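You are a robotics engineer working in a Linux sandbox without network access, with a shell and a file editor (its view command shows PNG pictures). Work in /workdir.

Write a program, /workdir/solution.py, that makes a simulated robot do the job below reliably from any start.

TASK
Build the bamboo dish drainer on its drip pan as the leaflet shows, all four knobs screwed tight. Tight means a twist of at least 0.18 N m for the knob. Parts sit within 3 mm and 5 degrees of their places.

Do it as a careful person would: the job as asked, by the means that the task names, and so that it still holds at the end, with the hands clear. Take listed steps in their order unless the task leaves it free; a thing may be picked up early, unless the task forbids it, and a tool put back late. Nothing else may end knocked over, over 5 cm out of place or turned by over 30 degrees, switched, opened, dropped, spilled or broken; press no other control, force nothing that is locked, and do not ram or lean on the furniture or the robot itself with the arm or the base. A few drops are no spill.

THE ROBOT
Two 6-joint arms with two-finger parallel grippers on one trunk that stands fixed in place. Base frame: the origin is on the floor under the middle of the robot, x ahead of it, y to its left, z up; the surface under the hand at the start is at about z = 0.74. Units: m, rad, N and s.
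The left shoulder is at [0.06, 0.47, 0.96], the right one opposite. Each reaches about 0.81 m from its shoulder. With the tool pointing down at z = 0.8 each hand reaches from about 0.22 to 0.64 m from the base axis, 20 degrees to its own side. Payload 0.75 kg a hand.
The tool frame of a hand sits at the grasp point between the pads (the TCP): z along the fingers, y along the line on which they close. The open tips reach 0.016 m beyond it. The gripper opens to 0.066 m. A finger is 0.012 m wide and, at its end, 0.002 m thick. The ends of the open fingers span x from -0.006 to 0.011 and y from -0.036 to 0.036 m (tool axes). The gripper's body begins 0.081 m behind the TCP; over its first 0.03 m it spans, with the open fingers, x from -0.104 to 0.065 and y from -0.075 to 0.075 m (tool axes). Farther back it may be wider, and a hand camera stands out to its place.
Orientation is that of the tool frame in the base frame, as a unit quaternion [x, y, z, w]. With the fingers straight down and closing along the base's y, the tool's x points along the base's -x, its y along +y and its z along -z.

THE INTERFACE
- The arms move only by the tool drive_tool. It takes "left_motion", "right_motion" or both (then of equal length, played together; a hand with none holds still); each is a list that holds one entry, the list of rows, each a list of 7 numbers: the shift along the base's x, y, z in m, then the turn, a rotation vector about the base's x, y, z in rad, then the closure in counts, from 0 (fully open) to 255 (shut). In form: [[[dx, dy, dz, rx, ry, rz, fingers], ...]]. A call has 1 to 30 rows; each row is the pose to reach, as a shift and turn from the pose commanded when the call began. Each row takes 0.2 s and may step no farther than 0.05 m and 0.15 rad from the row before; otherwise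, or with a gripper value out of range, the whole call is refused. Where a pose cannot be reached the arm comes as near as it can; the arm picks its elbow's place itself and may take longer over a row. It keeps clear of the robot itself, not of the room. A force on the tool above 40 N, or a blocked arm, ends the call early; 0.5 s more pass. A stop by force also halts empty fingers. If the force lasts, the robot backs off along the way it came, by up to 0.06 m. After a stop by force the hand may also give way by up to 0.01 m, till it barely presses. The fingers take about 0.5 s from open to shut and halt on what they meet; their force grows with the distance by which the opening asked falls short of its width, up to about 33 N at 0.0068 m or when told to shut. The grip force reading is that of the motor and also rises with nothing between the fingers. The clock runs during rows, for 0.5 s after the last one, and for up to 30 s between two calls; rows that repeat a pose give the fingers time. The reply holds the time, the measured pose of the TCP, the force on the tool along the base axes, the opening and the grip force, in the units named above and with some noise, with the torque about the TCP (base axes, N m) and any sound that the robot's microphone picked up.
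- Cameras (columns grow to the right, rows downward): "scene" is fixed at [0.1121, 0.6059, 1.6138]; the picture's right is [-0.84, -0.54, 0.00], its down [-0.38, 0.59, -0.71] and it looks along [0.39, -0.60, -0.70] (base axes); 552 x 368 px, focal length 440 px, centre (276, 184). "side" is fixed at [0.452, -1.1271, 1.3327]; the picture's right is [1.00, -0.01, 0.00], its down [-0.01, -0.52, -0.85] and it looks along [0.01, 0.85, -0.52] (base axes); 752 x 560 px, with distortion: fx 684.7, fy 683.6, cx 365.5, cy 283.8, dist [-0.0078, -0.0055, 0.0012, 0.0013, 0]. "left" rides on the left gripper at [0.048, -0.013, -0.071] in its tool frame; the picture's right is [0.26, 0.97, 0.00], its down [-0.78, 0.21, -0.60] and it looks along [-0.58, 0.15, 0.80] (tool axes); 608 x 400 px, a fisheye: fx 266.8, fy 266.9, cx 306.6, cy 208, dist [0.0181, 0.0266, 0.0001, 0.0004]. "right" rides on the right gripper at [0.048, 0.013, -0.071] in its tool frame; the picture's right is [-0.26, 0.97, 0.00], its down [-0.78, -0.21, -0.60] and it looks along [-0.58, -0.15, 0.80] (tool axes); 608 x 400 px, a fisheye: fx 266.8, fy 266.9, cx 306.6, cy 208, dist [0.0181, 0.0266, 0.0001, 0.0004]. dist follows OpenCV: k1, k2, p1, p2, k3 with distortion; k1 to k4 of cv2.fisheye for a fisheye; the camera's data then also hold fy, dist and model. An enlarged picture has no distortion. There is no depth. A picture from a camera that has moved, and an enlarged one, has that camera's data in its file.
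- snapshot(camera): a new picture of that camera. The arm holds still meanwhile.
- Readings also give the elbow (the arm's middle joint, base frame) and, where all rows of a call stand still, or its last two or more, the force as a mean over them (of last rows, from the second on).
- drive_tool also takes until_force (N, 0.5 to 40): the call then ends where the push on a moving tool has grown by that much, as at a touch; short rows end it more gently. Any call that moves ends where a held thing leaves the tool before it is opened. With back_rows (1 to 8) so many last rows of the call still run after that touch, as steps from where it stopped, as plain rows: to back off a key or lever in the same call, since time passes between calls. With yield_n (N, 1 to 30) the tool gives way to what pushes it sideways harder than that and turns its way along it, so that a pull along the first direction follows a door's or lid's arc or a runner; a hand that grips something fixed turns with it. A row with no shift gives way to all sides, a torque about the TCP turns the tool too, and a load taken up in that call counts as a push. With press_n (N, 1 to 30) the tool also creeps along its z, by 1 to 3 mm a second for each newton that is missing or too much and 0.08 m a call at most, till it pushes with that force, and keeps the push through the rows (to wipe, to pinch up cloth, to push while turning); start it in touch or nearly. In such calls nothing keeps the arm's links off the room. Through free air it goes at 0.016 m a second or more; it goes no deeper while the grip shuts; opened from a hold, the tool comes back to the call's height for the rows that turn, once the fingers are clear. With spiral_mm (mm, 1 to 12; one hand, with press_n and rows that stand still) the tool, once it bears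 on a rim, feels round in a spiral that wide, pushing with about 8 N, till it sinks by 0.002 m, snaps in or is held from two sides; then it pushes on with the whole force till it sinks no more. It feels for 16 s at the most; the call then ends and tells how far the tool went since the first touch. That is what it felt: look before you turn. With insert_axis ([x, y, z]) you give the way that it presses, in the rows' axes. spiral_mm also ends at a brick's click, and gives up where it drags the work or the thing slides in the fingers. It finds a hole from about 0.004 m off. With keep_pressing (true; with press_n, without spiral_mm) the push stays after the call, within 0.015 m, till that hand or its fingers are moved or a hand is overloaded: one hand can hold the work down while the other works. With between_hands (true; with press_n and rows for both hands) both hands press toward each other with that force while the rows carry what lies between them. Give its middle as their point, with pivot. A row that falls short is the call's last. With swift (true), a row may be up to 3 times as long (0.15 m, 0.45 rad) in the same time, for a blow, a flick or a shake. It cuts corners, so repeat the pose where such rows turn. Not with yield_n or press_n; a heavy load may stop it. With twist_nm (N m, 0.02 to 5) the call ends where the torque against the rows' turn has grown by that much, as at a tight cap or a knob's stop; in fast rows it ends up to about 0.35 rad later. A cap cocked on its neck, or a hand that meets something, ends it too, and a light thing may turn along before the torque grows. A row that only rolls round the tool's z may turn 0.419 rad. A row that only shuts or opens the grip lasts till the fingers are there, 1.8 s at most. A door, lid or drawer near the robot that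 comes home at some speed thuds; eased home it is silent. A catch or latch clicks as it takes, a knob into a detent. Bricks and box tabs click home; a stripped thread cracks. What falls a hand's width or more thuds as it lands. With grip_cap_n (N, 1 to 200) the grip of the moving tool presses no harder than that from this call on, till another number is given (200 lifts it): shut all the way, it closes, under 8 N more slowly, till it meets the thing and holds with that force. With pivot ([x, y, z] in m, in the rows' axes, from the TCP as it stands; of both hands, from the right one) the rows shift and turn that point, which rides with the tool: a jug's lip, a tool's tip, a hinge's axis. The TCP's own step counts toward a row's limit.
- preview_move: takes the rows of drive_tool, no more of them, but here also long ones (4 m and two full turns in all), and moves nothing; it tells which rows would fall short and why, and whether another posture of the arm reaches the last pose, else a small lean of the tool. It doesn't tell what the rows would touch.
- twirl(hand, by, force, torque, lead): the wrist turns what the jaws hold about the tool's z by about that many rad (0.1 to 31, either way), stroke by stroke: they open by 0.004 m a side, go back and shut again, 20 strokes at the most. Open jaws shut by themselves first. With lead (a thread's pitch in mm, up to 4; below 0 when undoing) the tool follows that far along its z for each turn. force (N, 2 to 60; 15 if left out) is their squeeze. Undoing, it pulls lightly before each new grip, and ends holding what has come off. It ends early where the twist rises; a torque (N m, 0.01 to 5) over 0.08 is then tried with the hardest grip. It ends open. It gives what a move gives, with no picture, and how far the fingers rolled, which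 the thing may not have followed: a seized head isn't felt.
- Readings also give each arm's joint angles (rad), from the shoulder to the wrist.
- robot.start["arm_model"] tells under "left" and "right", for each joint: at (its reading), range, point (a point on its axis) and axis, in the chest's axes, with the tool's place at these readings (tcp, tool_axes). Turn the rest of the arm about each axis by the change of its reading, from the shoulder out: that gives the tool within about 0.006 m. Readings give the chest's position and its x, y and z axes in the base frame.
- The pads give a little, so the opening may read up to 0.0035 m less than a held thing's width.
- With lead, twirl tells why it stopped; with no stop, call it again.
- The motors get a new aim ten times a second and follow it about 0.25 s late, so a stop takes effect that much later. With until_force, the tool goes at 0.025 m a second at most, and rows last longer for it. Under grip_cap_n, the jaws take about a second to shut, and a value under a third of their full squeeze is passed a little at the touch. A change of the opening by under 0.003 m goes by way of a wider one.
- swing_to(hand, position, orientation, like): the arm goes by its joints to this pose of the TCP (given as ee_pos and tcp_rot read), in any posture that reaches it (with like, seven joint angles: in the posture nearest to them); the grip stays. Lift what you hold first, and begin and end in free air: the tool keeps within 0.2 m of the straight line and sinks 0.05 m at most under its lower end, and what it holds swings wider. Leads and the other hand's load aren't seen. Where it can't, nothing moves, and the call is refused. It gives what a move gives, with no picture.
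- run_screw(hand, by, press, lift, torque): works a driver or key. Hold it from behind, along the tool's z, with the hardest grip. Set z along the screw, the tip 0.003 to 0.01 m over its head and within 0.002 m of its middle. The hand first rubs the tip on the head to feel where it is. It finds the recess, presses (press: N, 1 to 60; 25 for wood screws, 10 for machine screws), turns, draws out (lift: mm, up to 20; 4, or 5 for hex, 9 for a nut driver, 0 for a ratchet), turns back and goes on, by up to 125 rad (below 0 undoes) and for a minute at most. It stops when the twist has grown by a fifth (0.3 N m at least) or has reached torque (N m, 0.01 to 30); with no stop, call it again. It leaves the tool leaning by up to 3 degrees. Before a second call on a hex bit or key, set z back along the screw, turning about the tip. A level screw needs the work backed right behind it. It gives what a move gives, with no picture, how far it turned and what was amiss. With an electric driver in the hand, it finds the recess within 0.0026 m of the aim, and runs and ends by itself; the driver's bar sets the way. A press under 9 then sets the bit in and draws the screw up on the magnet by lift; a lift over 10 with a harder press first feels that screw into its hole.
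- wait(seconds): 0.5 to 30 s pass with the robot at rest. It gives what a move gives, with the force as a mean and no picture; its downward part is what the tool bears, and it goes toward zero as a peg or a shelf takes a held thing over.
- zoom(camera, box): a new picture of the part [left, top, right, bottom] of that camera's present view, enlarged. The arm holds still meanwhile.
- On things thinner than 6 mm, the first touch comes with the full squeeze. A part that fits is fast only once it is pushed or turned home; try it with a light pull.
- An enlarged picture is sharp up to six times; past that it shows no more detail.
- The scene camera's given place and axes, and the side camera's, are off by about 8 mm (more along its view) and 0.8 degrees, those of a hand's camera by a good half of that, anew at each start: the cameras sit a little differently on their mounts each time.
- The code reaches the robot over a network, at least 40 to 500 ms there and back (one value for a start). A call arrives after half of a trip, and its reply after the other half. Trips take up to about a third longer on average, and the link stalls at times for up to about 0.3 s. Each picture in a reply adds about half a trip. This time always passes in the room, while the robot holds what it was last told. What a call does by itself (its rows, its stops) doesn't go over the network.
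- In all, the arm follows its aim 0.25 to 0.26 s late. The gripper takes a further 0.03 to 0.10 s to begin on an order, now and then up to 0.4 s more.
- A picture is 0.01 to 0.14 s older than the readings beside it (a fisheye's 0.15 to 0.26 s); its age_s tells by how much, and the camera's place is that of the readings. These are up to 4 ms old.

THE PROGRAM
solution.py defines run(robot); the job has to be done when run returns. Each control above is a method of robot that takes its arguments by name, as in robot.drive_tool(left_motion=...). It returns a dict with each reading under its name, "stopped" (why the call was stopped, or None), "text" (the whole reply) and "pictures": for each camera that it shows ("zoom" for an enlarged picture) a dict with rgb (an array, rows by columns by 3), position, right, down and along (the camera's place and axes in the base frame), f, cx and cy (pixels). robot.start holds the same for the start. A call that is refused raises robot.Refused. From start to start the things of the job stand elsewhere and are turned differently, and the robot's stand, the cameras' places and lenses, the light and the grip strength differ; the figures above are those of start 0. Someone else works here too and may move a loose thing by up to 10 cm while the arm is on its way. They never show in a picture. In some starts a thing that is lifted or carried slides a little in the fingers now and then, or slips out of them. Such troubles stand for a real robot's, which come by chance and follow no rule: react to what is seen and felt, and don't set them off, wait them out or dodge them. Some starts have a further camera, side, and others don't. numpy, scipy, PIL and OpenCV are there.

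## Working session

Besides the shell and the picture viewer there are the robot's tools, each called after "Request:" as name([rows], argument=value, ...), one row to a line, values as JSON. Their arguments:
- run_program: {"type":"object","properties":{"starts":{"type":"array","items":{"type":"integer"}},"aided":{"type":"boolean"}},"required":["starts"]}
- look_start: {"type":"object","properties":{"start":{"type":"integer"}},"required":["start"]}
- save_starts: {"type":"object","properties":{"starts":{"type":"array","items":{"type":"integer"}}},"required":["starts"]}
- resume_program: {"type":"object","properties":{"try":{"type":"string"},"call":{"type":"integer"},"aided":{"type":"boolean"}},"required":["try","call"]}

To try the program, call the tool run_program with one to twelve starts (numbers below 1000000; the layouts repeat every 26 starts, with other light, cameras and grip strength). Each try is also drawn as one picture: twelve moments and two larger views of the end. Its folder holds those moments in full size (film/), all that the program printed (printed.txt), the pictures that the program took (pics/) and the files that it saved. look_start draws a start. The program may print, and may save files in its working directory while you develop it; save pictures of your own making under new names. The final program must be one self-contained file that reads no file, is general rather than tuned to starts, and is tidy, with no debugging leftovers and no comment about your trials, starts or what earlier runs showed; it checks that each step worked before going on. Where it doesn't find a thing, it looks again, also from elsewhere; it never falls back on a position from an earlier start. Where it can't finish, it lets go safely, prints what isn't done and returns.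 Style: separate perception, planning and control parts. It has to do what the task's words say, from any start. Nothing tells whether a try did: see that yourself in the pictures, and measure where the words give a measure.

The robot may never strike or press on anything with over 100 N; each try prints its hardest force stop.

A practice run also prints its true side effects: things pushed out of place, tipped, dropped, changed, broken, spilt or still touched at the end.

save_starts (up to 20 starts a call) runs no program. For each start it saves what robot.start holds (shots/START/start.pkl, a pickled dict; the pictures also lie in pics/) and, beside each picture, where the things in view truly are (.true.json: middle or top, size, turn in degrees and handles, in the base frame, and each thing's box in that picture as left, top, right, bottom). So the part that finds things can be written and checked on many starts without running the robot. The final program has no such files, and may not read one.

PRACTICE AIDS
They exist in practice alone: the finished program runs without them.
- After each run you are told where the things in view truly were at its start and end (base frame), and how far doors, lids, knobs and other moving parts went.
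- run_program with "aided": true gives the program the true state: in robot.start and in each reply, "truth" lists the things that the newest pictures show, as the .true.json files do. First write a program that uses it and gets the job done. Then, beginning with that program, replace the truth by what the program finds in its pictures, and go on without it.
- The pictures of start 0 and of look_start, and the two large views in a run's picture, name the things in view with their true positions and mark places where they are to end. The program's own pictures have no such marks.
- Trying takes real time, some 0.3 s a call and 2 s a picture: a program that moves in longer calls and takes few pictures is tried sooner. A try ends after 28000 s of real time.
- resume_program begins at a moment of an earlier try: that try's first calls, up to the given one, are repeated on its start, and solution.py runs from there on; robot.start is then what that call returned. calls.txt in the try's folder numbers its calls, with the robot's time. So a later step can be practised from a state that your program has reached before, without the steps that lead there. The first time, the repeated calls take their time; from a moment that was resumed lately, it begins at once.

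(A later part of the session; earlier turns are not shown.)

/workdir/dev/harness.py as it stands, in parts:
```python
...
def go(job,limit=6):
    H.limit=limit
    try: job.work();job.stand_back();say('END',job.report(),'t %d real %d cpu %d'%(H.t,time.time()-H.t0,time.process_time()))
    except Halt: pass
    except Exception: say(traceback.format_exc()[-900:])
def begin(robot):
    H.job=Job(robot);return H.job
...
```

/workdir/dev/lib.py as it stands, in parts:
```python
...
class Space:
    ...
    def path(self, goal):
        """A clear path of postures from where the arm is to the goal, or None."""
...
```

```bash
cd /workdir; cat solution.py; ls; ls runs | tail -8; wc -l src/*.py; cat build.py; cat dev/harness.py
```

```text
import sys; sys.path.insert(0,'/workdir/dev')
from harness import *
def run(robot):
    job=begin(robot);n=start_no()
    if n in (12,19): inject(job,.3,n)
    go(job,16 if n in (12,19) else 7)
__pycache__
build.py
dev
last.sh
layouts.py
lg.sh
mont.py
ov.py
pics
runs
shots
solution.py
src
start0
sum.sh
025_start12
026_start2
027_start0
028_start2
029_start12
029_start19
029_start3
029_start8
   166 src/a_geometry.py
   113 src/b_kit.py
   113 src/c_kinematics.py
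   946 src/d_perception.py
   150 src/e_space.py
   517 src/f_grasps.py
   193 src/g_control.py
   163 src/h_workshop.py
   284 src/i_handling.py
   173 src/j_job.py
  2818 total
"""lib.py = all modules with TRACE hooks; with 'final' also solution.py without them."""
import glob,re,sys
text='\n\n'.join(open(f).read().rstrip()+'\n' for f in sorted(glob.glob('/workdir/src/*.py')))
open('/workdir/dev/lib.py','w').write(text+'\n\ndef TRACE(*a): pass\n')
if 'final' in sys.argv:
    out=re.sub(r'^ *TRACE\(.*\n','',text,flags=re.M);assert 'TRACE' not in out;compile(out,'s','exec')
    open('/workdir/solution.py','w').write(out)
"""Dev harness: tracing, overlay pictures, state pickles for resume_program."""
from tools import *
import traceback
class H: n=0;t=0;last=None;verbose=1;job=None;stop=None;t0=time.time();truth=None;reply=None
SKIP=('left_','right_','chest','time','left joints','right joints','truth')
PATCH=dict(immovable=[],slide=None,subject=None,setback=None,free_slides=0,fumbles=0,inspected_for=LEAFLET[0],flaws=[],most_done=0,idle_moves=0)
class Halt(BaseException): pass
def xy(F): return 'lost' if F is None else '(%.2f,%.2f,%d)'%(F[0,3],F[1,3],np.degrees(heading(F)))
def gd(h): T=h.tool;return h.linkage.name[0].upper()+'%d/%d'%(abs(T[0,3]+.012*T[0,2])*1e3,np.degrees(np.arccos(min(1,-T[2,2]))).round())
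def fmt(x):
    if isinstance(x,np.ndarray): return '['+' '.join('%.1f'%v for v in x.ravel())+']'
    return '%.4g'%x if isinstance(x,float) else str(x)
def say(*a): print(f'[{H.n}]',*map(fmt,a),flush=True,file=open('log.txt','a') if '/runs/' in os.getcwd() else sys.stdout)
def trace(tag,*a):
    if tag=='call':
        H.n+=1;c,k,r=a
        if 'time' in r: H.t=r['time'];H.reply=r
        H.truth=r.get('truth');print(H.n,c,H.t,'%.2f %.2f'%(time.time()-H.t0,time.process_time()),file=open('times.txt','a'))
        ex=[l for l in r['text'].split('\n') if not l.startswith(SKIP)] if c!='zoom' else []
        if ex or r['stopped']: say('CALL',c,r['stopped'],ex)
    elif tag=='prelook':
        if '/runs/' in os.getcwd(): P(open(f'look_{H.n}.pkl','wb')).dump((H.job,H.n,a))
    elif tag=='fit': H.last=a[0]
    elif tag=='look': overlay();say('   look',ev(a[0]))
    elif tag=='views':
        if '/runs/' in os.getcwd(): P(open(f'views_{H.n}.pkl','wb')).dump((H.job,H.n,a))
    elif tag=='side': say('    side',a[0],a[0].pose()[2,:3],'%d/%.0f'%(a[1].points,a[1].share*100));H.k=getattr(H,'k',0)+1;overlay('abcd'[H.k%4-1])
    elif tag=='hunt':
        if a[2].share>.45 or H.verbose>1: say('    hunt',a[0],'%.2f %d/%.0f'%(a[1],a[2].points,a[2].share*100),a[0].middle()*1e3,int(np.degrees(heading(a[0].pose()))),a[0].pose()[2,:3])
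    elif tag=='before': H.before=a[0].local
    elif tag=='sighted': p=a[0].part;say('   sighted: in hand',difference(inverse(p.local),inverse(H.before))*1e3,'doubt %.2f'%(a[1]*1e3),'off',a[0].offsets()*1e3)
    elif tag=='recapture': say('    recapture',a[0],'%d/%.0f'%(a[2].points,a[2].share*100)) if not a[1].any() or a[2].share>.7 else 0
    elif tag=='alone': say('alone',len(a[0]),float(np.mean(a[0])))
    elif tag=='calibrated': say('calibrated',float(np.mean([e.share for e in a[0].values()])))
    elif tag=='lead' and H.n>34: say('    lead',a[0],float(a[1]),a[2]*1e3,[round(float(x),2) for x in a[3]])
    elif tag=='note': say('  ',*a)
    elif tag=='save': save(*a)
    elif tag=='setback':
        say('SETBACK',a[0]);H.limit-=1
        if H.limit<=0: H.stop=lambda *a:True
    elif tag=='op' and a[0]=='screw': say('OP',a[0],a[1],xy(a[1].pose()),a[2].name,'t %d real %d cpu %d'%(H.t,time.time()-H.t0,time.process_time()))
    elif tag=='op':
        x=a[2];say('OP',a[0],a[1],xy(a[1].pose()),gd(x) if a[0]=='pick' else (gd(x.hold),xy(x.sweep[-1])) if a[0]=='slide' else (x.frame is not None and xy(x.frame),x.goal is not None and int(x.goal),x.taker and gd(x.taker)),'t %d real %d cpu %d'%(H.t,time.time()-H.t0,time.process_time()))
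    elif tag=='settle' and H.verbose>1: say('    settle',a[1]*1e3)
    elif tag=='follow' and H.verbose>2: say('    follow err',(a[1]-a[0].linkage.joints)*1e3)
lib.TRACE=trace
def overlay(name=''):
    if H.last: montage([draw(o) for o in H.last[:4]],len(H.last[:4]),f'ov_{H.n:04d}{name}.jpg')
CONST={**{k.name:k for k in LOOSE_KINDS+list(PEGS)},**{f'st{i}':s for i,s in enumerate(LEAFLET)},**{f'seat{i}_{j}':x for i,s in enumerate(LEAFLET) for j,x in enumerate(s)}}
class P(pickle.Pickler):
    def persistent_id(s,o): return 'robot' if o is H.job.hands.rig.robot else next((k for k,v in CONST.items() if v is o),None)
def save(name,extra=None):
    P(open(f'state_{H.n}.pkl','wb')).dump((H.job,H.n,extra));say('SAVED',name)
    if H.stop and H.stop(name,extra): raise Halt()
def load(robot,run,n,kind='state'):
    class U(pickle.Unpickler):
        def persistent_load(s,k): return robot if k=='robot' else CONST[k]
    H.job,H.n,extra=U(open(f'/workdir/runs/{run}/{kind}_{n}.pkl','rb')).load()
    for p in H.job.scene.parts: p.__dict__={**Part(p.kind).__dict__,**p.__dict__}
    for k,v in PATCH.items(): H.job.__dict__.setdefault(k,v)
    H.job.hands.rig.has_moved=True
    if robot:
        for a in H.job.hands.arms: a.take_readings(robot.start)
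    return H.job,extra
def ev(e): return ' '.join(f'{p.kind.name.split()[-1][:2]}:{v.points}/{v.share*100:.0f}'+f'e{v.ends*100:.0f}'*bool(v.ends<.5) for p,v in e.items() if v.points>=12)
def mm(v): return (np.array(v)*1e3).round(1)
def go(job,limit=6):
    H.limit=limit
    try: job.work();job.stand_back();say('END',job.report(),'t %d real %d cpu %d'%(H.t,time.time()-H.t0,time.process_time()))
    except Halt: pass
    except Exception: say(traceback.format_exc()[-900:])
def begin(robot):
    H.job=Job(robot);return H.job
def start_no(): return int(os.getcwd().split('start')[-1])
def inject(job,p,seed=0,most=99):
    """drops the load in some carrying moves"""
    rng=np.random.default_rng(seed);follow=Arm.follow;H.drops=0;seen=set()
    def f(arm,path,pace=1.0):
        part=job.hands.held(arm)
        if part and pace==1.0 and part not in seen and H.drops<most and rng.random()<p:
            seen.add(part);H.drops+=1;follow(arm,path[:1+int(rng.random()**2*len(path))]);say('INJECTED drop',part,part.middle()*1e3);arm.grip(.05);raise Setback('dropped')
        follow(arm,path,pace)
    Arm.follow=f
def views_at(job,run,ns,arms=None):
    V=[];d=f'/workdir/runs/{run}/'
    zs=[int(l.split()[0]) for l in open(d+'calls.txt') if 'zoom' in l];fs=sorted(glob.glob(d+'pics/*_zoom.png'),key=lambda f:int(os.path.basename(f).split('_')[0]))
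    for arm,n in zip(arms or job.hands.arms,ns):
        f=fs[zs.index(n)-len(zs)][:-3]
        p=json.load(open(f+'json'));p['rgb']=np.array(Image.open(f+'png').convert('RGB'))
        v=View(p,arm.linkage,job.scene.other(arm.linkage));v.balance(job.hands.table_rgb[arm]);V.append(v)
    return V
```

```bash
cd /workdir; cat src/g_control.py src/h_workshop.py
```

```text
# ======================================================================================
# Control
# ======================================================================================

FULL_SQUEEZE = 200


class Setback(Exception):
    """A step went wrong in a way that a new look and a new attempt may mend."""


class Arm:
    """Moves one arm to true poses, allowing for its sag and for the friction in its joints.

    A joint stays put until its aim is LAG beyond where it would come to rest without friction.
    """

    COMPLIANCE = np.array([10, 2.45, 2.4, 13, 8, 45]) * 1e-3
    LAG = np.array([2.5, 11, 6, 3, 3, 2]) * 1e-3
    MASSES = ((1, UPPER_ARM / 2, 0.8), (2, FOREARM * Z / 2, 0.73), (6, np.array([-0.015, 0, -0.11]), 0.8))

    def __init__(self, rig, linkage):
        self.rig, self.linkage, self.name = rig, linkage, linkage.name
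        self.slack = np.zeros(6)
        self.closure = 0
        self.force, self.twist = np.zeros(3), 0.0

    def take_readings(self, reply):
        tool = pose(Rotation.from_quat(reply[self.name + "_tcp_rot"]).as_matrix(), reply[self.name + "_ee_pos"])
        joints = self.linkage.read_joints(tool)
        self.slack = np.clip(self.slack + self.linkage.joints - joints, -self.LAG, self.LAG)
        self.linkage.joints, self.linkage.gap = joints, reply[self.name + "_finger_gap"]
        self.force, self.twist = np.array(reply[self.name + "_force"]), -tool[:3, 2] @ reply[self.name + "_torque"]

    def sag(self, joints):
        frames = self.linkage.frames(joints)
        torques = np.zeros(6)
        for link, centre, mass in self.MASSES:
            moments = np.cross(transform(frames[link], centre) - frames[:6, :3, 3], -9.81 * mass * Z)
            torques += (moments * Linkage.axes(frames)).sum(1) * (np.arange(6) <= link)
        return self.COMPLIANCE * torques

    def aim(self):
        """The joint angles that the motors are aiming at, as far as the readings tell."""
        return self.linkage.joints - self.sag(self.linkage.joints) + self.slack

    def drive(self, aims, pace=1.0, **options):
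        """Sends the motors' aim through these joint angles, in rows as long as the pace allows."""
        def span(a, b):
            step = difference(a, b)
            return max(length(step[:3]) / 0.045, length(step[3:]) / 0.14)

        aim, before = self.aim(), self.linkage.joints
        corners = [self.linkage.read_pose(joints) for joints in (aim, *aims)]
        marks = np.cumsum([0] + [span(a, b) + 1e-6 for a, b in itertools.pairwise(corners)])
        places = np.interp(np.linspace(0, marks[-1], int(marks[-1] / pace) + 2), marks, np.arange(len(marks)))
        tools = [displaced(corners[int(k)], k % 1 * difference(corners[int(k) + 1], corners[int(k)]))
                 for k in places[:-1]] + 2 * [corners[-1]]
        for first in range(0, len(tools) - 1, 30):
            reply = self.send([difference(tool, tools[first]) for tool in tools[first + 1:first + 31]], **options)
            if reply["stopped"]:
                self.slack = np.zeros(6)
                raise Setback(f"the {self.name} arm was stopped: {reply['stopped']}")
        moved = self.linkage.joints - before
        way = np.sign(aims[-1] - (aim, *aims)[-2])
        return way, moved, aims[-1] + self.sag(self.linkage.joints) - self.linkage.joints

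    def steer(self, aims, pace=1.0):
        way, moved, slack = self.drive(aims, pace)
        sliding = (len(aims) > 1) | (moved * way > 0.004)
        self.slack = np.where(sliding, way * self.LAG, np.clip(slack, -self.LAG, self.LAG))

    def send(self, steps, closures=None, **options):
        rows = [[*map(float, step), closure] for step, closure in zip(steps, closures or itertools.repeat(self.closure))]
        return self.rig.call("drive_tool", **{self.name + "_motion": [rows]}, **options)

    def follow(self, path, pace=1.0):
        """Moves the joints along a path of postures."""
        aims, slack = [], self.slack
        for before, joints in itertools.pairwise([self.linkage.joints, *path]):
            slack = np.clip(slack + 6 * (joints - before), -self.LAG, self.LAG)
            aims.append(joints - self.sag(joints) + slack)
        self.drive(aims, pace)
        self.slack = slack
        TRACE("follow", self, path[-1])

    def glide(self, goal, pace=0.5):
        """Moves the tool in a straight line."""
        start = self.linkage.pose()
        step = difference(goal, start)
        count = int(length(step[:3]) / 0.015 + length(step[3:]) / 0.1) + 1
        self.follow([self.linkage.solve(displaced(start, step * (k + 1) / count)) for k in range(count)], pace)

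    def drag(self, tools):
        """Pulls something over the table through these poses. The arm trails, so the aim leads and at last gives way again."""
        self.follow(self.linkage.solve(tools), 0.25)
        leads = []
        while True:
            behind = difference(tools[-1], self.linkage.pose()) * (1, 1, 0, 0, 0, 0)
            leads.append(behind)
            TRACE("note", "behind", behind[:2] / MM, self.force, self.twist, self.linkage.gap)
            if length(behind) < 0.003 or len(leads) > 3 or length(sum(leads)) > 0.05:
                break
            self.send(np.linspace(0, behind, 4)[1:])
        self.send(np.linspace(0, -sum(leads), 4)[1:])

    def nudge(self, wanted, point, pace=0.25):
        """Moves a point that rides on the tool by a small way. The aim is only shifted, since it turns in coarse steps."""
        linkage = self.linkage
        jacobian = linkage.jacobian(linkage.joints)
        to_joints = np.linalg.inv(jacobian)[:, :3]
        to_point = adjoint(shift(linkage.pose()[:3, 3] - point))[:3] @ jacobian
        step = np.zeros(3)
        for _ in range(40):
            slack = self.slack + to_joints @ step
            step += 0.6 * (wanted - to_point @ (slack - np.clip(slack, -self.LAG, self.LAG)))
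        self.steer([linkage.read_joints(shift(step) @ linkage.read_pose(self.aim()))], pace)

    def settle(self, goal, tolerance=0.001):
        for _ in range(5):
            error = difference(goal, self.linkage.pose())
            TRACE("settle", self, error)
            if length(error[3:]) > 0.03:
                self.glide(goal)
            elif length(error[:3] * (1, 1, 0.7)) > tolerance:
                self.nudge(error[:3], goal[:3, 3])
            else:
                return

    def set_gap(self, gap):
        """The fingers take this gap during the next move."""
        self.closure = int(np.clip(255 * (1 - gap / 0.0655), 0, 255))

    def easing(self):
        """The shift of the aim that takes the slack out of the joints, so that a jolt won't move the tool."""
        step = -self.linkage.jacobian(self.linkage.joints)[:3] @ self.slack
        self.slack = np.zeros(6)
        return step

    def grip(self, gap, squeeze=FULL_SQUEEZE):
        step, before = np.r_[self.easing(), 0, 0, 0], self.closure
        self.set_gap(gap)
        self.send([step, step], [before, self.closure], grip_cap_n=squeeze)

    def stroke(self, gap, angle, sink=0.0, stride=0.4, squeeze=FULL_SQUEEZE, **options):
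        """Sets the fingers, lowers the aim and rolls the tool; tells whether the twist ended the roll."""
        axis, before, step = self.linkage.read_pose(self.aim())[:3, 2], self.closure, self.easing()
        rolls = [np.r_[step - sink * Z, roll * axis] for roll in np.linspace(0, angle, int(np.ceil(abs(angle) / stride)) + 1)]
        self.set_gap(gap)
        reply = self.send(2 * [np.r_[step, 0, 0, 0]] + rolls, [before] + [self.closure] * (len(rolls) + 1),
                          grip_cap_n=squeeze, **options)
        self.slack = np.zeros(6)
        if reply["stopped"] and "torque" not in reply["stopped"]:
            raise Setback(f"the {self.name} arm was stopped: {reply['stopped']}")
        return bool(reply["stopped"])


class Rig:
    """The robot: its two arms and their cameras."""

    PICTURE_AGE = 0.26

    def __init__(self, robot):
        self.robot, self.has_moved = robot, False
        start = robot.start
        self.arms = [Arm(self, Linkage(name, np.add(start["chest position"], start["arm_model"][name]["point"][1])))
                     for name in ("right", "left")]
        for arm in self.arms:
            arm.take_readings(start)
            arm.slack = np.zeros(6)

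    def other(self, arm):
        return self.arms[arm is self.arms[0]]

    def call(self, control, **arguments):
        try:
            reply = getattr(self.robot, control)(**arguments)
        except self.robot.Refused as refusal:
            raise Setback(f"the robot refused a move: {refusal}") from refusal
        self.has_moved = control != "zoom"
        if self.has_moved:
            for arm in self.arms:
                arm.take_readings(reply)
        TRACE("call", control, arguments, reply)
        return reply

    def picture(self, arm, window):
        """A picture is older than its readings, so it is put off until the arms have been at rest that long."""
        time.sleep(self.PICTURE_AGE * self.has_moved)
        reply = self.call("zoom", camera=arm.name, box=[int(edge) for edge in window])
        return View(reply["pictures"]["zoom"], arm.linkage, self.other(arm).linkage)


# ======================================================================================
# Control: moving about and looking
# ======================================================================================

def bounds(part):
    return transform(part.pose(), part.kind.bounds)


class Workshop:
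    """Joins the robot to the scene: moves that keep clear of things, and looks that update the scene."""

    PARKED = np.array([-0.2, -0.35, 1.95, 0.0, 1.4, 0.0])
    SURVEY = np.array([
        (0.06, 0.12, 1.76, 0.18, 0.67, 2.6), (0.42, 0.22, 1.97, 1.1, 0.35, 1.45), (0.75, 0.0, 1.9, 0.62, 0.81, 1.4),
        (-0.64, 0.13, 1.83, 0.72, 1.03, 1.0), (0.45, 0.32, 1.51, 0.59, 1.12, 0.7), (0.34, 0.32, 1.29, 0.2, 1.58, 0.0),
        (-0.53, 0.05, 1.98, 0.35, 1.43, -1.2), (0.58, -0.24, 2.45, -0.48, 0.43, -2.2)])
    WIDE = (110, 10, 500, 390)

    def __init__(self, robot):
        self.rig = Rig(robot)
        self.arms = self.rig.arms
        self.scene = Scene([arm.linkage for arm in self.arms])
        self.outlooks = {arm: outlooks(arm.linkage) for arm in self.arms}
        self.table_rgb = {}

    @staticmethod
    def mirrored(arm, posture):
        return posture * np.where((1, 0, 0, 1, 0, 1), -arm.linkage.side, 1)

    def arm_of(self, linkage):
        return self.arms[self.scene.linkages.index(linkage)]

    def held(self, arm):
        return next((part for part in self.scene.parts if part.parent is arm.linkage), None)

    def travel(self, arm, posture, insist=True):
        path = Space(self.scene, arm.linkage).path(posture)
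        if path is None and insist:
            self.park(self.rig.other(arm), False)
            path = Space(self.scene, arm.linkage).path(posture)
        if path is None:
            raise Setback(f"the {arm.name} arm has no clear path")
        arm.follow(path)

    def park(self, arm, insist=True):
        posture = np.r_[self.mirrored(arm, self.PARKED)[:5], arm.linkage.joints[5]]
        if abs(posture - arm.linkage.joints).max() > 0.1:
            self.travel(arm, posture, insist)

    def approach(self, arm, tool, height):
        """Brings the tool to a height above a pose, with the other arm out of the way down to it."""
        space = Space(self.scene, arm.linkage)
        headroom = space.headroom(tool, height)
        postures = arm.linkage.solve(shift(np.outer((headroom, 0), Z)) @ tool)
        if space.separation(postures).min() < 0.025:
            self.park(self.rig.other(arm))
        self.travel(arm, postures[0])

    def withdraw(self, arm, least=0.03):
        """Lifts the hand straight up until it is free to travel."""
        tool = arm.linkage.pose()
        height = Space(self.scene, arm.linkage).headroom(tool, least)
        if height:
            arm.glide(shift(height * Z) @ tool)

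    def survey(self):
        views = []
        for arm in self.arms:
            self.park(self.rig.other(arm))
            own = []
            for posture in self.mirrored(arm, self.SURVEY):
                self.travel(arm, np.minimum(posture, (0.15, 9, 9, 9, 9, 9)) if arm.linkage.side > 0 else posture)
                own.append(self.rig.picture(arm, self.WIDE))
            self.table_rgb[arm] = table_colour(own)
            for view in own:
                view.balance(self.table_rgb[arm])
            views += own
        return views

    def picture(self, arm, points=None):
        """A wide view, or one enlarged to what the camera sees of the points."""
        window = self.WIDE
        if points is not None:
            pixels = np.clip(lens_pixels(arm.linkage.pose() @ arm.linkage.mount(), points), (50, 0), (558, 400))
            low, high = pixels.min(0) - 14, pixels.max(0) + 14
            middle, half = (low + high) / 2, np.maximum((high - low) / 2, 50)
            window = np.clip([middle - half, middle + half], 0, LENS_SIZE).ravel()
        view = self.rig.picture(arm, window)
        view.balance(self.table_rgb[arm])
        return view

    def look(self, arms, points, *doubtful):
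        views = [self.picture(arm, points) for arm in arms]
        TRACE("prelook", arms, doubtful)
        evidence = self.scene.update(views, doubtful)
        TRACE("look", evidence)
        for part in self.scene.lying():
            if part.kind in GRASPS and evidence[part].points >= 25 and evidence[part].share < 0.2:
                self.scene.lose(part)
                raise Setback(f"a {part} is not where it was")
        return evidence

    def go_and_see(self, arm, points, parts, earlier=(), ahead=(), steep=0.35):
        """Brings the camera to where it best sees the points, which lie on the parts, and returns its place."""
        other = self.rig.other(arm).linkage
        solids = other.solids(other.joints, other.gap) + self.scene.solids(parts)
        space = Space(self.scene, arm.linkage, ahead)
        for posture in itertools.islice(viewpoints(space, self.outlooks[arm], points, solids, earlier, steep), 8):
            if np.array_equal(posture, arm.linkage.joints):
                break
            path = space.path(posture)
            if path is not None:
                arm.follow(path)
                break
        return (arm.linkage.pose() @ arm.linkage.mount())[:3, 3]

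    def seek(self):
        """Looks for the parts whose places are unknown: first where they were last, then all over the table."""
        scene = self.scene
        places = [part.last_pose[:2, 3] for part in scene.missing() if part.last_pose is not None]
        rounds = [np.array([scene.table[0, 0] + x, y]) for x in (0.13, 0.36)
                  for y in np.linspace(*scene.table[:, 1] + (0.14, -0.14), 5)]
        rounds.sort(key=lambda place: length(place - places[0]) if places else place[1])
        for place, count in [(place, 4) for place in places] + [(place, 2) for place in rounds]:
            area = np.r_[place, TABLE] + box(*2 * [(-0.13, -0.04, 0.04, 0.13)], (0.02,))
            arm = min(self.arms, key=lambda each: length(each.linkage.shoulder[:2] - place) + bool(self.held(each)))
            self.park(self.rig.other(arm))
            eyes, views = [], []
            for _ in range(count):
                eyes.append(self.go_and_see(arm, area, scene.parts, eyes, steep=0.65))
                views.append(self.picture(arm, np.r_[place, TABLE] + box((-0.2, 0.2), (-0.2, 0.2), (0,))))
                for part in self.review(views, place) if len(views) > 1 else ():
                    if len(part.kind.rests) > 1:
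                        self.examine(arm, part)
                if not scene.missing():
                    return
        raise Setback("some parts are nowhere to be seen")

    def review(self, views, place):
        """Finds afresh those loose parts that the views don't show in their places, and returns them."""
        scene = self.scene
        TRACE("views", views, place)
        for part in scene.lying():
            scene.loosen(part, lying(0.001, 0.005))
        evidence = scene.observe(views, reaches=(12, 6))
        TRACE("look", evidence)
        for part in scene.lying():
            if pooled([evidence[each] for each in scene.group(part)]).refutes and best_views(views, part.middle(), 1):
                scene.lose(part)
        missing = scene.missing()
        while scene.missing() and hunt(scene, views, place):
            scene.observe(views, reaches=(8, 4))
        return [part for part in missing if part.located]

    def examine(self, arm, part):
        """Takes two close looks at a part's nearer end, to learn which side is up."""
        reach = max(part.kind.high[0] - 0.018, 0) * X
        ends = transform(part.pose(), part.kind.middle + [reach, -reach])
        end, eyes, views = ends[length(ends - arm.linkage.shoulder).argmin()], [], []
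        for _ in range(2):
            eyes.append(self.go_and_see(arm, end[None], [part], eyes, steep=0.5))
            views.append(self.picture(arm, end[None]))
        find_upper_side(self.scene, part, views)
```

```bash
cd /workdir; cat src/i_handling.py src/j_job.py
```

```text
# ======================================================================================
# Control: handling parts
# ======================================================================================

# How far a part may shift and turn in the fingers (in the tool's axes), when it is let go, and a knob on its stud.
SLIPPING = np.array([0.003, 0.0005, 0.003, 0.01, 0.06, 0.03])
SETTLING = np.r_[[0.0015] * 3, [0.02] * 3]
ON_STUD = np.array([3e-4, 3e-4, 0.001, 0.01, 0.01, 0])
# Twists in N m at which a knob has met the rail, and at which it is well past the 0.18 N m asked for.
SNUG, TIGHT = 0.13, 0.3


class Handler(Workshop):
    """Picks parts up, passes them on, puts them down and fits them."""

    def expect(self, evidence, part):
        if pooled([evidence[each] for each in self.scene.group(part)]).refutes:
            self.scene.lose(part)
            raise Setback(f"the {part} is not where it was")

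    def close_on(self, arm, part, hold):
        arm.settle(part.pose() @ hold.tool)
        arm.grip(0)
        TRACE("note", "closed", arm.linkage.gap, hold.width)
        if not -0.0045 < arm.linkage.gap - hold.width < 0.002:
            arm.grip(max(hold.width, arm.linkage.gap) + OPENING)
            if part.root().parent is None:
                self.scene.lose(part.root())
            raise Setback(f"the fingers missed the {part}")

    def take_hold(self, part, hold):
        arm = self.arm_of(hold.linkage)
        arm.set_gap(hold.width + OPENING)
        self.approach(arm, part.pose() @ hold.tool, APPROACH)
        planned = part.pose() @ hold.tool
        self.scene.loosen(part.root(), lying(0.002, 0.01))
        evidence = self.look([arm], bounds(part), part.root())
        self.expect(evidence, part.root())
        self.expect(evidence, part)
        if part.parent is None and part.kind in GRASPS and evidence[part].merit < 0.42 and part.mishaps < 2:
            self.scene.lose(part)
            raise Setback(f"the {part} doesn't look as it should")
        if length(difference(part.pose() @ hold.tool, planned)[:3]) > 0.008:
            raise Setback(f"the {part} has moved")
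        arm.glide(shift(0.008 * Z) @ part.pose() @ hold.tool)
        self.close_on(arm, part, hold)
        return arm

    def recover(self):
        """After a setback: notes what the hands have lost, frees them from what they shouldn't hold and lifts them clear."""
        for arm in self.arms:
            part = self.held(arm)
            if part:
                arm.grip(0)
                if arm.linkage.gap < 0.004:
                    self.scene.lose(part)
            if not self.held(arm) and arm.closure == 255:
                arm.grip(arm.linkage.gap + OPENING)
            self.withdraw(arm, 0)

    def pick(self, part, hold):
        arm = self.take_hold(part, hold)
        self.scene.put(part, arm.linkage, part.pose(), SETTLING)
        self.withdraw(arm, 0.11 if part.kind in PEGS else APPROACH)

    def let_go(self, arm, part, parent):
        frame = part.pose()
        arm.grip(arm.linkage.gap + OPENING)
        self.scene.put(part, parent, frame, SETTLING)

    def check_load(self, part, arms, points, *others):
        """Looks at how a part sits in the fingers."""
        if part.parent.gap < 0.004:
            raise Setback(f"the {part} has left the fingers")
        return self.look(arms, points, part, *others)

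    def put_down(self, part, frame, is_suspect):
        """A part that has given trouble is suspect of not being the way up that it seemed."""
        arm = self.arm_of(part.parent)
        self.approach(arm, frame @ inverse(part.local), 0.035)
        self.unsettle(part)
        if self.check_load(part, [arm], np.vstack([bounds(part), transform(frame, part.kind.bounds)]))[part].refutes:
            return self.shed(part)
        arm.glide(shift(0.005 * Z) @ frame @ inverse(part.local))
        arm.settle(frame @ inverse(part.local), 0.002)
        self.let_go(arm, part, None)
        self.scene.put(part, None, frame, lying(0.003, 0.03))
        self.withdraw(arm)
        self.expect(self.look([arm], bounds(part), part), part)
        if is_suspect:
            self.examine(arm, part)

    def shed(self, part):
        """Lowers a part until it touches, and lets it go. It then has to be found again."""
        arm = self.arm_of(part.parent)
        arm.send(np.linspace(0, np.r_[(TABLE - bounds(part)[:, 2].min()) * Z, 0, 0, 0], 16)[1:], until_force=12)
        self.let_go(arm, part, None)
        self.scene.lose(part)
        self.withdraw(arm)

    def hand_over(self, part, frame, hold):
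        giver, taker = self.arm_of(part.parent), self.arm_of(hold.linkage)
        back = shift(-APPROACH * Z)
        self.park(taker)
        self.approach(giver, frame @ inverse(part.local), 0)
        taker.set_gap(hold.width + 2 * OPENING)
        self.travel(taker, taker.linkage.solve(part.pose() @ hold.tool @ back), False)
        self.scene.loosen(part, SLIPPING, giver.linkage.pose())
        if not self.check_load(part, self.arms, bounds(part))[part].confirms:
            raise Setback(f"the {part} can't be made out in the hand")
        taker.glide(part.pose() @ hold.tool)
        self.close_on(taker, part, hold)
        giver.grip(giver.linkage.gap + 2 * OPENING)
        self.scene.put(part, taker.linkage, taker.linkage.pose() @ inverse(hold.tool), SETTLING)
        giver.glide(giver.linkage.pose() @ back)

    def unsettle(self, part=None):
        """Allows that the rack has moved a little, and a part in the fingers too."""
        self.scene.loosen(self.scene.pan, lying(0.0015, 0.008))
        self.scene.sway(0.015)
        if part:
            self.scene.loosen(part, SLIPPING, part.parent.pose())

    def watch(self, fitting, eyes):
        """Brings the free hand's camera to a fresh side of a seat, clear of the hand that will work there."""
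        hand, rack = fitting.part.parent, [fitting.part, *self.scene.group(self.scene.pan)]
        watcher, ahead = self.rig.other(self.arm_of(hand)), [hand.solve(fitting.tool(0))]
        eyes.append(self.go_and_see(watcher, fitting.mates(), rack, eyes[-1:], ahead))

    def sight(self, fitting):
        """Measures a held part against its seat with both cameras; tells whether the result can be relied on."""
        scene, part = self.scene, fitting.part
        TRACE("before", part)
        evidence = self.check_load(part, self.arms, fitting.area(), scene.pan)
        self.expect(evidence, scene.pan)
        rack = pooled([evidence[each] for each in scene.group(scene.pan) if each.kind in (fitting.seat.bearer, *RAILS)])
        doubt = scene.doubt(part, fitting.seat.keys, scene.pan)
        TRACE("sighted", fitting, doubt)
        if not (rack.confirms and evidence[part].confirms):
            self.unsettle(part)
            return False
        return doubt < 0.001 and (evidence[part].ends > 0.35 or part.kind.is_round)

    def lower(self, fitting, height):
        """Moves a part to a height right above its seat, and returns by how much it stays too high."""
        arm = self.arm_of(fitting.part.parent)
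        arm.nudge(height * Z - fitting.offsets().mean(0), fitting.part.pose()[:3, 3])
        TRACE("note", "lowered to", height / MM, fitting.offsets() / MM, arm.force)
        return fitting.offsets()[:, 2].mean() - height

    def enter(self, fitting):
        """Lines a part up just above its seat and lowers it until it is in, or is held up."""
        arm, entry, depth = self.arm_of(fitting.part.parent), fitting.seat.entry, fitting.depth()
        arm.glide(fitting.tool(entry + 0.006))
        for height in (0.0045, 0.0035, 0.003, 0.0025, 0.002):
            self.lower(fitting, entry + height)
            if length(fitting.offsets()[:, :2].mean(0)) < 0.0005:
                break
        for height in np.linspace(entry - 0.003, depth - 0.0015, int((entry - depth) / 0.007) + 2):
            if self.lower(fitting, height) > 0.005:
                break

    def fit(self, part, seat, frame):
        arm, scene, eyes = self.arm_of(part.parent), self.scene, []
        fitting = Fitting(scene, part, seat, inverse(scene.pan.pose()) @ frame)
        self.approach(arm, fitting.tool(0), seat.entry + 0.02)
        self.unsettle(part)
        self.watch(fitting, eyes)
        self.sight(fitting)
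        for _ in range(5):
            if not fitting.is_feasible():
                raise Setback(f"the {part} can't go in as it now sits in the fingers")
            arm.glide(fitting.tool(seat.entry + 0.012))
            self.watch(fitting, eyes)
            if not self.sight(fitting):
                continue
            TRACE("save", "lined", fitting)
            self.enter(fitting)
            self.unsettle(part)
            self.sight(fitting)
            if fitting.has_entered():
                break
        else:
            raise Setback(f"the {part} doesn't go in")
        self.let_go(arm, part, scene.pan)
        part.seat = seat
        self.withdraw(arm)
        self.check_seat(fitting)

    def check_seat(self, fitting):
        """Looks whether a part sits in its seat, and from fresh sides if it seems not to."""
        scene, part, eyes = self.scene, fitting.part, []
        for arm in (None, *self.arms):
            if arm:
                eyes.append(self.go_and_see(arm, fitting.mates(), [part, scene.pan], eyes))
            self.unsettle()
            scene.loosen(part, SETTLING)
            evidence = self.look(self.arms, fitting.area(), scene.pan, part)
            TRACE("note", "seated", part, fitting.offsets() / MM, part.pose()[:2, 2] / MM)
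            if fitting.is_home() and not evidence[part].refutes:
                return
        self.expect(evidence, scene.pan)
        if not part.tight and not scene.is_built_on(part):
            self.expect(evidence, part)
            part.seat = None
            raise Setback(f"the {part} doesn't sit right")

    def inspect(self):
        """Looks the whole rack over, and returns the parts that don't seem to sit right."""
        scene, eyes = self.scene, []
        rack = scene.group(scene.pan)
        for arm in self.arms:
            eyes.append(self.go_and_see(arm, np.vstack([bounds(part)[::7] for part in rack]), rack, eyes))
        self.unsettle()
        evidence = self.look(self.arms, np.vstack([bounds(part) for part in rack]), scene.pan)
        self.expect(evidence, scene.pan)
        fittings = [Fitting.of_seated(scene, part) for part in rack if part.seat]
        TRACE("note", "inspected", np.array([abs(fitting.offsets()).max() for fitting in fittings]) / MM)
        for fitting in fittings:
            if evidence[fitting.part].refutes or not fitting.is_home():
                self.check_seat(fitting)
        return [fitting.part for fitting in fittings if not fitting.is_home()]

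    def centre_on(self, arm, fitting):
        """Looks at a knob on its stud; the rack is light and shifts a little with each stroke."""
        scene, knob = self.scene, fitting.part
        height = np.clip(fitting.offsets()[0, 2], 0, THREAD * MM)
        scene.put(knob, scene.pan, shift(height * Z) @ fitting.goal(), ON_STUD, seat=fitting.seat)
        self.unsettle()
        evidence = self.look([arm], fitting.area(), scene.pan)
        self.expect(evidence, scene.pan)
        if evidence[knob].refutes:
            self.withdraw(arm)
            self.check_seat(fitting)
            raise Setback("a knob has shifted")

    def screw(self, knob, linkage):
        """Runs a knob down its thread stroke by stroke, and tightens it."""
        arm, fitting = self.arm_of(linkage), Fitting.of_seated(self.scene, knob)
        wide, snug = 0.048, False
        self.park(self.rig.other(arm))
        arm.set_gap(wide)
        self.approach(arm, screwing_tool(fitting, linkage), 0.02)
        self.centre_on(arm, fitting)
        arm.glide(shift(0.006 * Z) @ screwing_tool(fitting, linkage))
        for _ in range(16):
            self.centre_on(arm, fitting)
            arm.settle(screwing_tool(fitting, linkage), 0.0012)
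            if snug:
                knob.tight = arm.stroke(0, 0.5, stride=0.02, twist_nm=TIGHT) or arm.twist > TIGHT - 0.03
                snug = arm.twist > SNUG
            else:
                snug = arm.stroke(0, JOINT_HIGH[5] - linkage.joints[5], sink=0.002, squeeze=22, twist_nm=SNUG)
            TRACE("note", "stroke", snug, knob.tight, arm.twist, linkage.gap, linkage.joints[5], fitting.offsets() / MM, (linkage.pose()[:3, 3] - fitting.goal()[:3, 3]) / MM, arm.force)
            if linkage.gap < 0.022:
                knob.tight = False
                break
            if knob.tight:
                break
            arm.stroke(wide, JOINT_LOW[5] - linkage.joints[5], sink=-0.003)
        arm.grip(wide)
        self.withdraw(arm)
        self.check_seat(fitting)
        if not knob.tight:
            raise Setback("a knob hasn't come tight")

    def slide(self, hold, sweep):
        """Pulls the pan through these poses. It can swivel between the fingers, so it is looked for afterwards."""
        scene = self.scene
        arm = self.take_hold(scene.pan, hold)
        grasp = inverse(scene.pan.pose()) @ arm.linkage.pose()
        TRACE("save", "slide", (hold, sweep))
        try:
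            arm.drag(sweep[1:] @ grasp)
        finally:
            point = arm.linkage.pose()[:3, 3]
            frame = flat_pose(*point[:2], heading(arm.linkage.pose() @ inverse(grasp))) @ shift(-grasp[:3, 3] * (1, 1, 0))
            scene.put(scene.pan, None, frame, lying(0.004, 0.06), shift(point))
            scene.sway(0.02)
        arm.grip(hold.width + OPENING)
        self.withdraw(arm)
        self.go_and_see(self.rig.other(arm), bounds(scene.pan), scene.group(scene.pan))
        self.expect(self.look(self.arms, bounds(scene.pan), scene.pan), scene.pan)
        TRACE("note", "pan off", difference(scene.pan.pose(), sweep[-1]) / MM, "turned", difference(sweep[-1], sweep[0]) / MM)
# ======================================================================================
# The job
# ======================================================================================

class Job:
    """Works through the leaflet's steps. Each move is chosen afresh from the scene as it then is."""

    PATIENCE = 36

    def __init__(self, robot):
        self.hands = Handler(robot)
        self.scene = self.hands.scene
        self.home_yaw = self.slide = self.subject = self.setback = None
        self.free_slides, self.fumbles = 3, 0
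        self.inspected_for, self.flaws, self.immovable = LEAFLET[0], [], []
        self.most_done = self.idle_moves = 0

    def get_bearings(self):
        scene = self.scene
        views, blank = self.hands.survey(), scene.save()
        if not calibrate(scene, views) or not scene.pan.located:
            scene.restore(blank)
            raise Setback("the parts can't be made out")
        map_surroundings(scene, views)
        self.home_yaw = heading(scene.pan.pose())

    def done(self):
        return [part.seat for part in self.scene.parts if part.seat and (part.tight or part.kind is not KNOB)]

    def step(self):
        """The first step of the leaflet that isn't done; empty at the end."""
        return next((step for step in LEAFLET if not set(step) <= set(self.done())), [])

    def open_seats(self):
        return [seat for seat in self.step() if all(part.seat is not seat for part in self.scene.parts)]

    def is_due(self, part):
        return not part.seat and any(seat.kind is part.kind for seat in self.open_seats())

    def held(self):
        return [part for part in self.scene.parts if part.parent in self.scene.linkages]

    def router(self, part):
        if self.slide or self.fumbles >= 2 or not self.is_due(part):
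            return clearing_router(self.scene, part, self.slide.sweep if self.slide else ())
        return seating_router(self.scene, part, self.open_seats())

    def carry_on(self, router):
        part = router.part
        for _ in range(4):
            leg = router.leg()
            TRACE("op", "leg", part, leg)
            if leg.frame is None:
                break
            if leg.taker:
                self.hands.hand_over(part, leg.frame, leg.taker)
            elif router.seating and leg.goal is not None:
                return self.hands.fit(part, self.open_seats()[leg.goal], leg.frame)
            else:
                return self.hands.put_down(part, leg.frame, self.fumbles >= 2)
        raise Setback(f"there is no way on for the {part}")

    def move_one_of(self, parts):
        """Takes the handiest of the parts a stage further; tells whether any could be taken."""
        plan = best_pick([self.router(part) for part in parts])
        if plan:
            router, hold = plan
            self.subject = router.part
            TRACE("op", "pick", router.part, hold)
            self.hands.pick(router.part, hold)
            self.carry_on(router)
        return bool(plan)

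    def tighten_a_knob(self):
        """Tells whether there was a loose knob on its stud and in reach."""
        for knob in self.scene.parts:
            hand = knob.kind is KNOB and knob.seat and not knob.tight and screwing_hand(self.scene, knob)
            if hand:
                self.subject = knob
                TRACE("op", "screw", knob, hand)
                self.hands.screw(knob, hand)
                return True
        return False

    def plan_slide(self, forced):
        seats = [seat for seat in self.step() if seat not in self.done()]
        parts = list(filter(self.is_due, self.scene.parts))
        self.slide = plan_slide(self.scene, seats, parts, self.home_yaw, self.immovable, forced)
        self.free_slides = max(self.free_slides - 1, 0) if self.slide else 0
        if forced and not self.slide:
            raise Setback("no part can be brought to its place")

    def move_pan(self):
        blockers = self.slide.blockers(self.scene)
        if self.move_one_of(blockers):
            return
        slide, self.slide, self.subject = self.slide, None, self.scene.pan
        self.immovable = self.immovable + blockers if blockers else []
        if blockers:
            raise Setback("the pan's way can't be cleared")
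        TRACE("op", "slide", self.scene.pan, slide)
        self.hands.slide(slide.hold, slide.sweep)

    def advance(self):
        """Makes the one move that is most urgent."""
        scene, held = self.scene, self.held()
        if self.home_yaw is None:
            self.get_bearings()
        elif held and self.fumbles >= 5:
            self.hands.shed(held[0])
        elif scene.missing():
            self.hands.seek()
            claim_seats(scene)
        elif held:
            self.carry_on(self.router(held[0]))
        elif self.move_one_of(strays(scene)):
            pass
        elif self.inspected_for != self.step():
            self.flaws, self.inspected_for = self.hands.inspect(), self.step()
        elif self.slide:
            self.move_pan()
        elif self.free_slides:
            self.plan_slide(False)
        elif not self.tighten_a_knob() and not self.move_one_of(filter(self.is_due, scene.parts)):
            self.plan_slide(True)

    def is_finished(self):
        return not self.step() and not self.inspected_for

    def work(self):
        """Goes on until the drainer stands, or until many moves in a row have brought it no further."""
        while not self.is_finished() and self.idle_moves < self.PATIENCE:
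            TRACE("save", "step", None)
            try:
                if self.setback:
                    self.hands.recover()
                self.setback, self.fumbles = None, self.fumbles * bool(self.held())
                self.advance()
            except Setback as setback:
                TRACE("setback", setback)
                self.setback, self.fumbles = str(setback), self.fumbles + 1
                if self.subject:
                    self.subject.mishaps += 1
            self.idle_moves = 0 if len(self.done()) > self.most_done else self.idle_moves + 1
            self.most_done = max(self.most_done, len(self.done()))

    def stand_back(self):
        """Puts down what is still held, and takes the hands away."""
        for part in self.held():
            with suppress(Setback):
                self.carry_on(clearing_router(self.scene, part, ()))
        for part in self.held():
            with suppress(Setback):
                self.hands.shed(part)
        for arm in self.hands.arms:
            with suppress(Setback):
                self.hands.recover()
                self.hands.park(arm)

    def report(self):
        missing = Counter(seat.kind.name for step in LEAFLET for seat in step if seat not in self.done())
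        if self.is_finished() and not self.flaws:
            return "The drainer is built and its four knobs are tight."
        notes = [f"{count} x {name} not fitted" for name, count in missing.items()]
        notes += [f"a {part} may not sit right" for part in self.flaws] + [self.setback] * bool(self.setback)
        return "Not done: " + "; ".join(notes or ["the last check of the drainer"]) + "."


def run(robot):
    job = Job(robot)
    job.work()
    job.stand_back()
    print(job.report())
```

```bash
cd /workdir; python3 build.py; cat > solution.py <<'E'
import sys; sys.path.insert(0,'/workdir/dev')
from harness import *
def run(robot):
    go(begin(robot),9)
E
cp solution.py dev/script_plain.py; rm -rf /tmp/src_030; cp -r src /tmp/src_030; cat sum.sh lg.sh
```

```text
#!/bin/bash
for d in $(/workdir/last.sh ${1:-1}); do echo "== $d"; python3 - $d <<'P'
import sys,re
o=''
for l in open(sys.argv[1]+'log.txt'):
    w=l.split()
    if ' OP pick' in l: o+=' %s%s:%s'%(w[0],w[3][:4],w[-7])
    elif ' OP screw' in l: o+='@'+w[0]
    elif ' OP slide' in l: o+=' %sSLIDE%s'%(w[0],''.join(w[6:8]))
    elif ' OP leg' in l: o+=':'+w[-7][1:-2] if 'None)' not in w[-7] else '>' if 'False' in l else ''
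    elif 'SAVED lined' in l: o+='.'
    elif 'pan off' in l: o+=' '+l[l.index('off'):l.index('turned')]
    elif 'CALL' in l and 'torque grew' not in l: o+=' {'+l.strip()[:130]+'}'
    elif re.search('SETBACK|END|INJECTED|Error|File ',l): o+='\n   '+l.strip()[:150]+' |'
print(o)
P
done
#!/bin/bash
# lg.sh RUN lo hi [exclude]
awk -F'[][]' -v a=$2 -v b=$3 '$2>=a && $2<=b' /workdir/runs/$1/log.txt | grep -vE "SAVED${4:+|$4}" | cut -c1-${W:-170}
```

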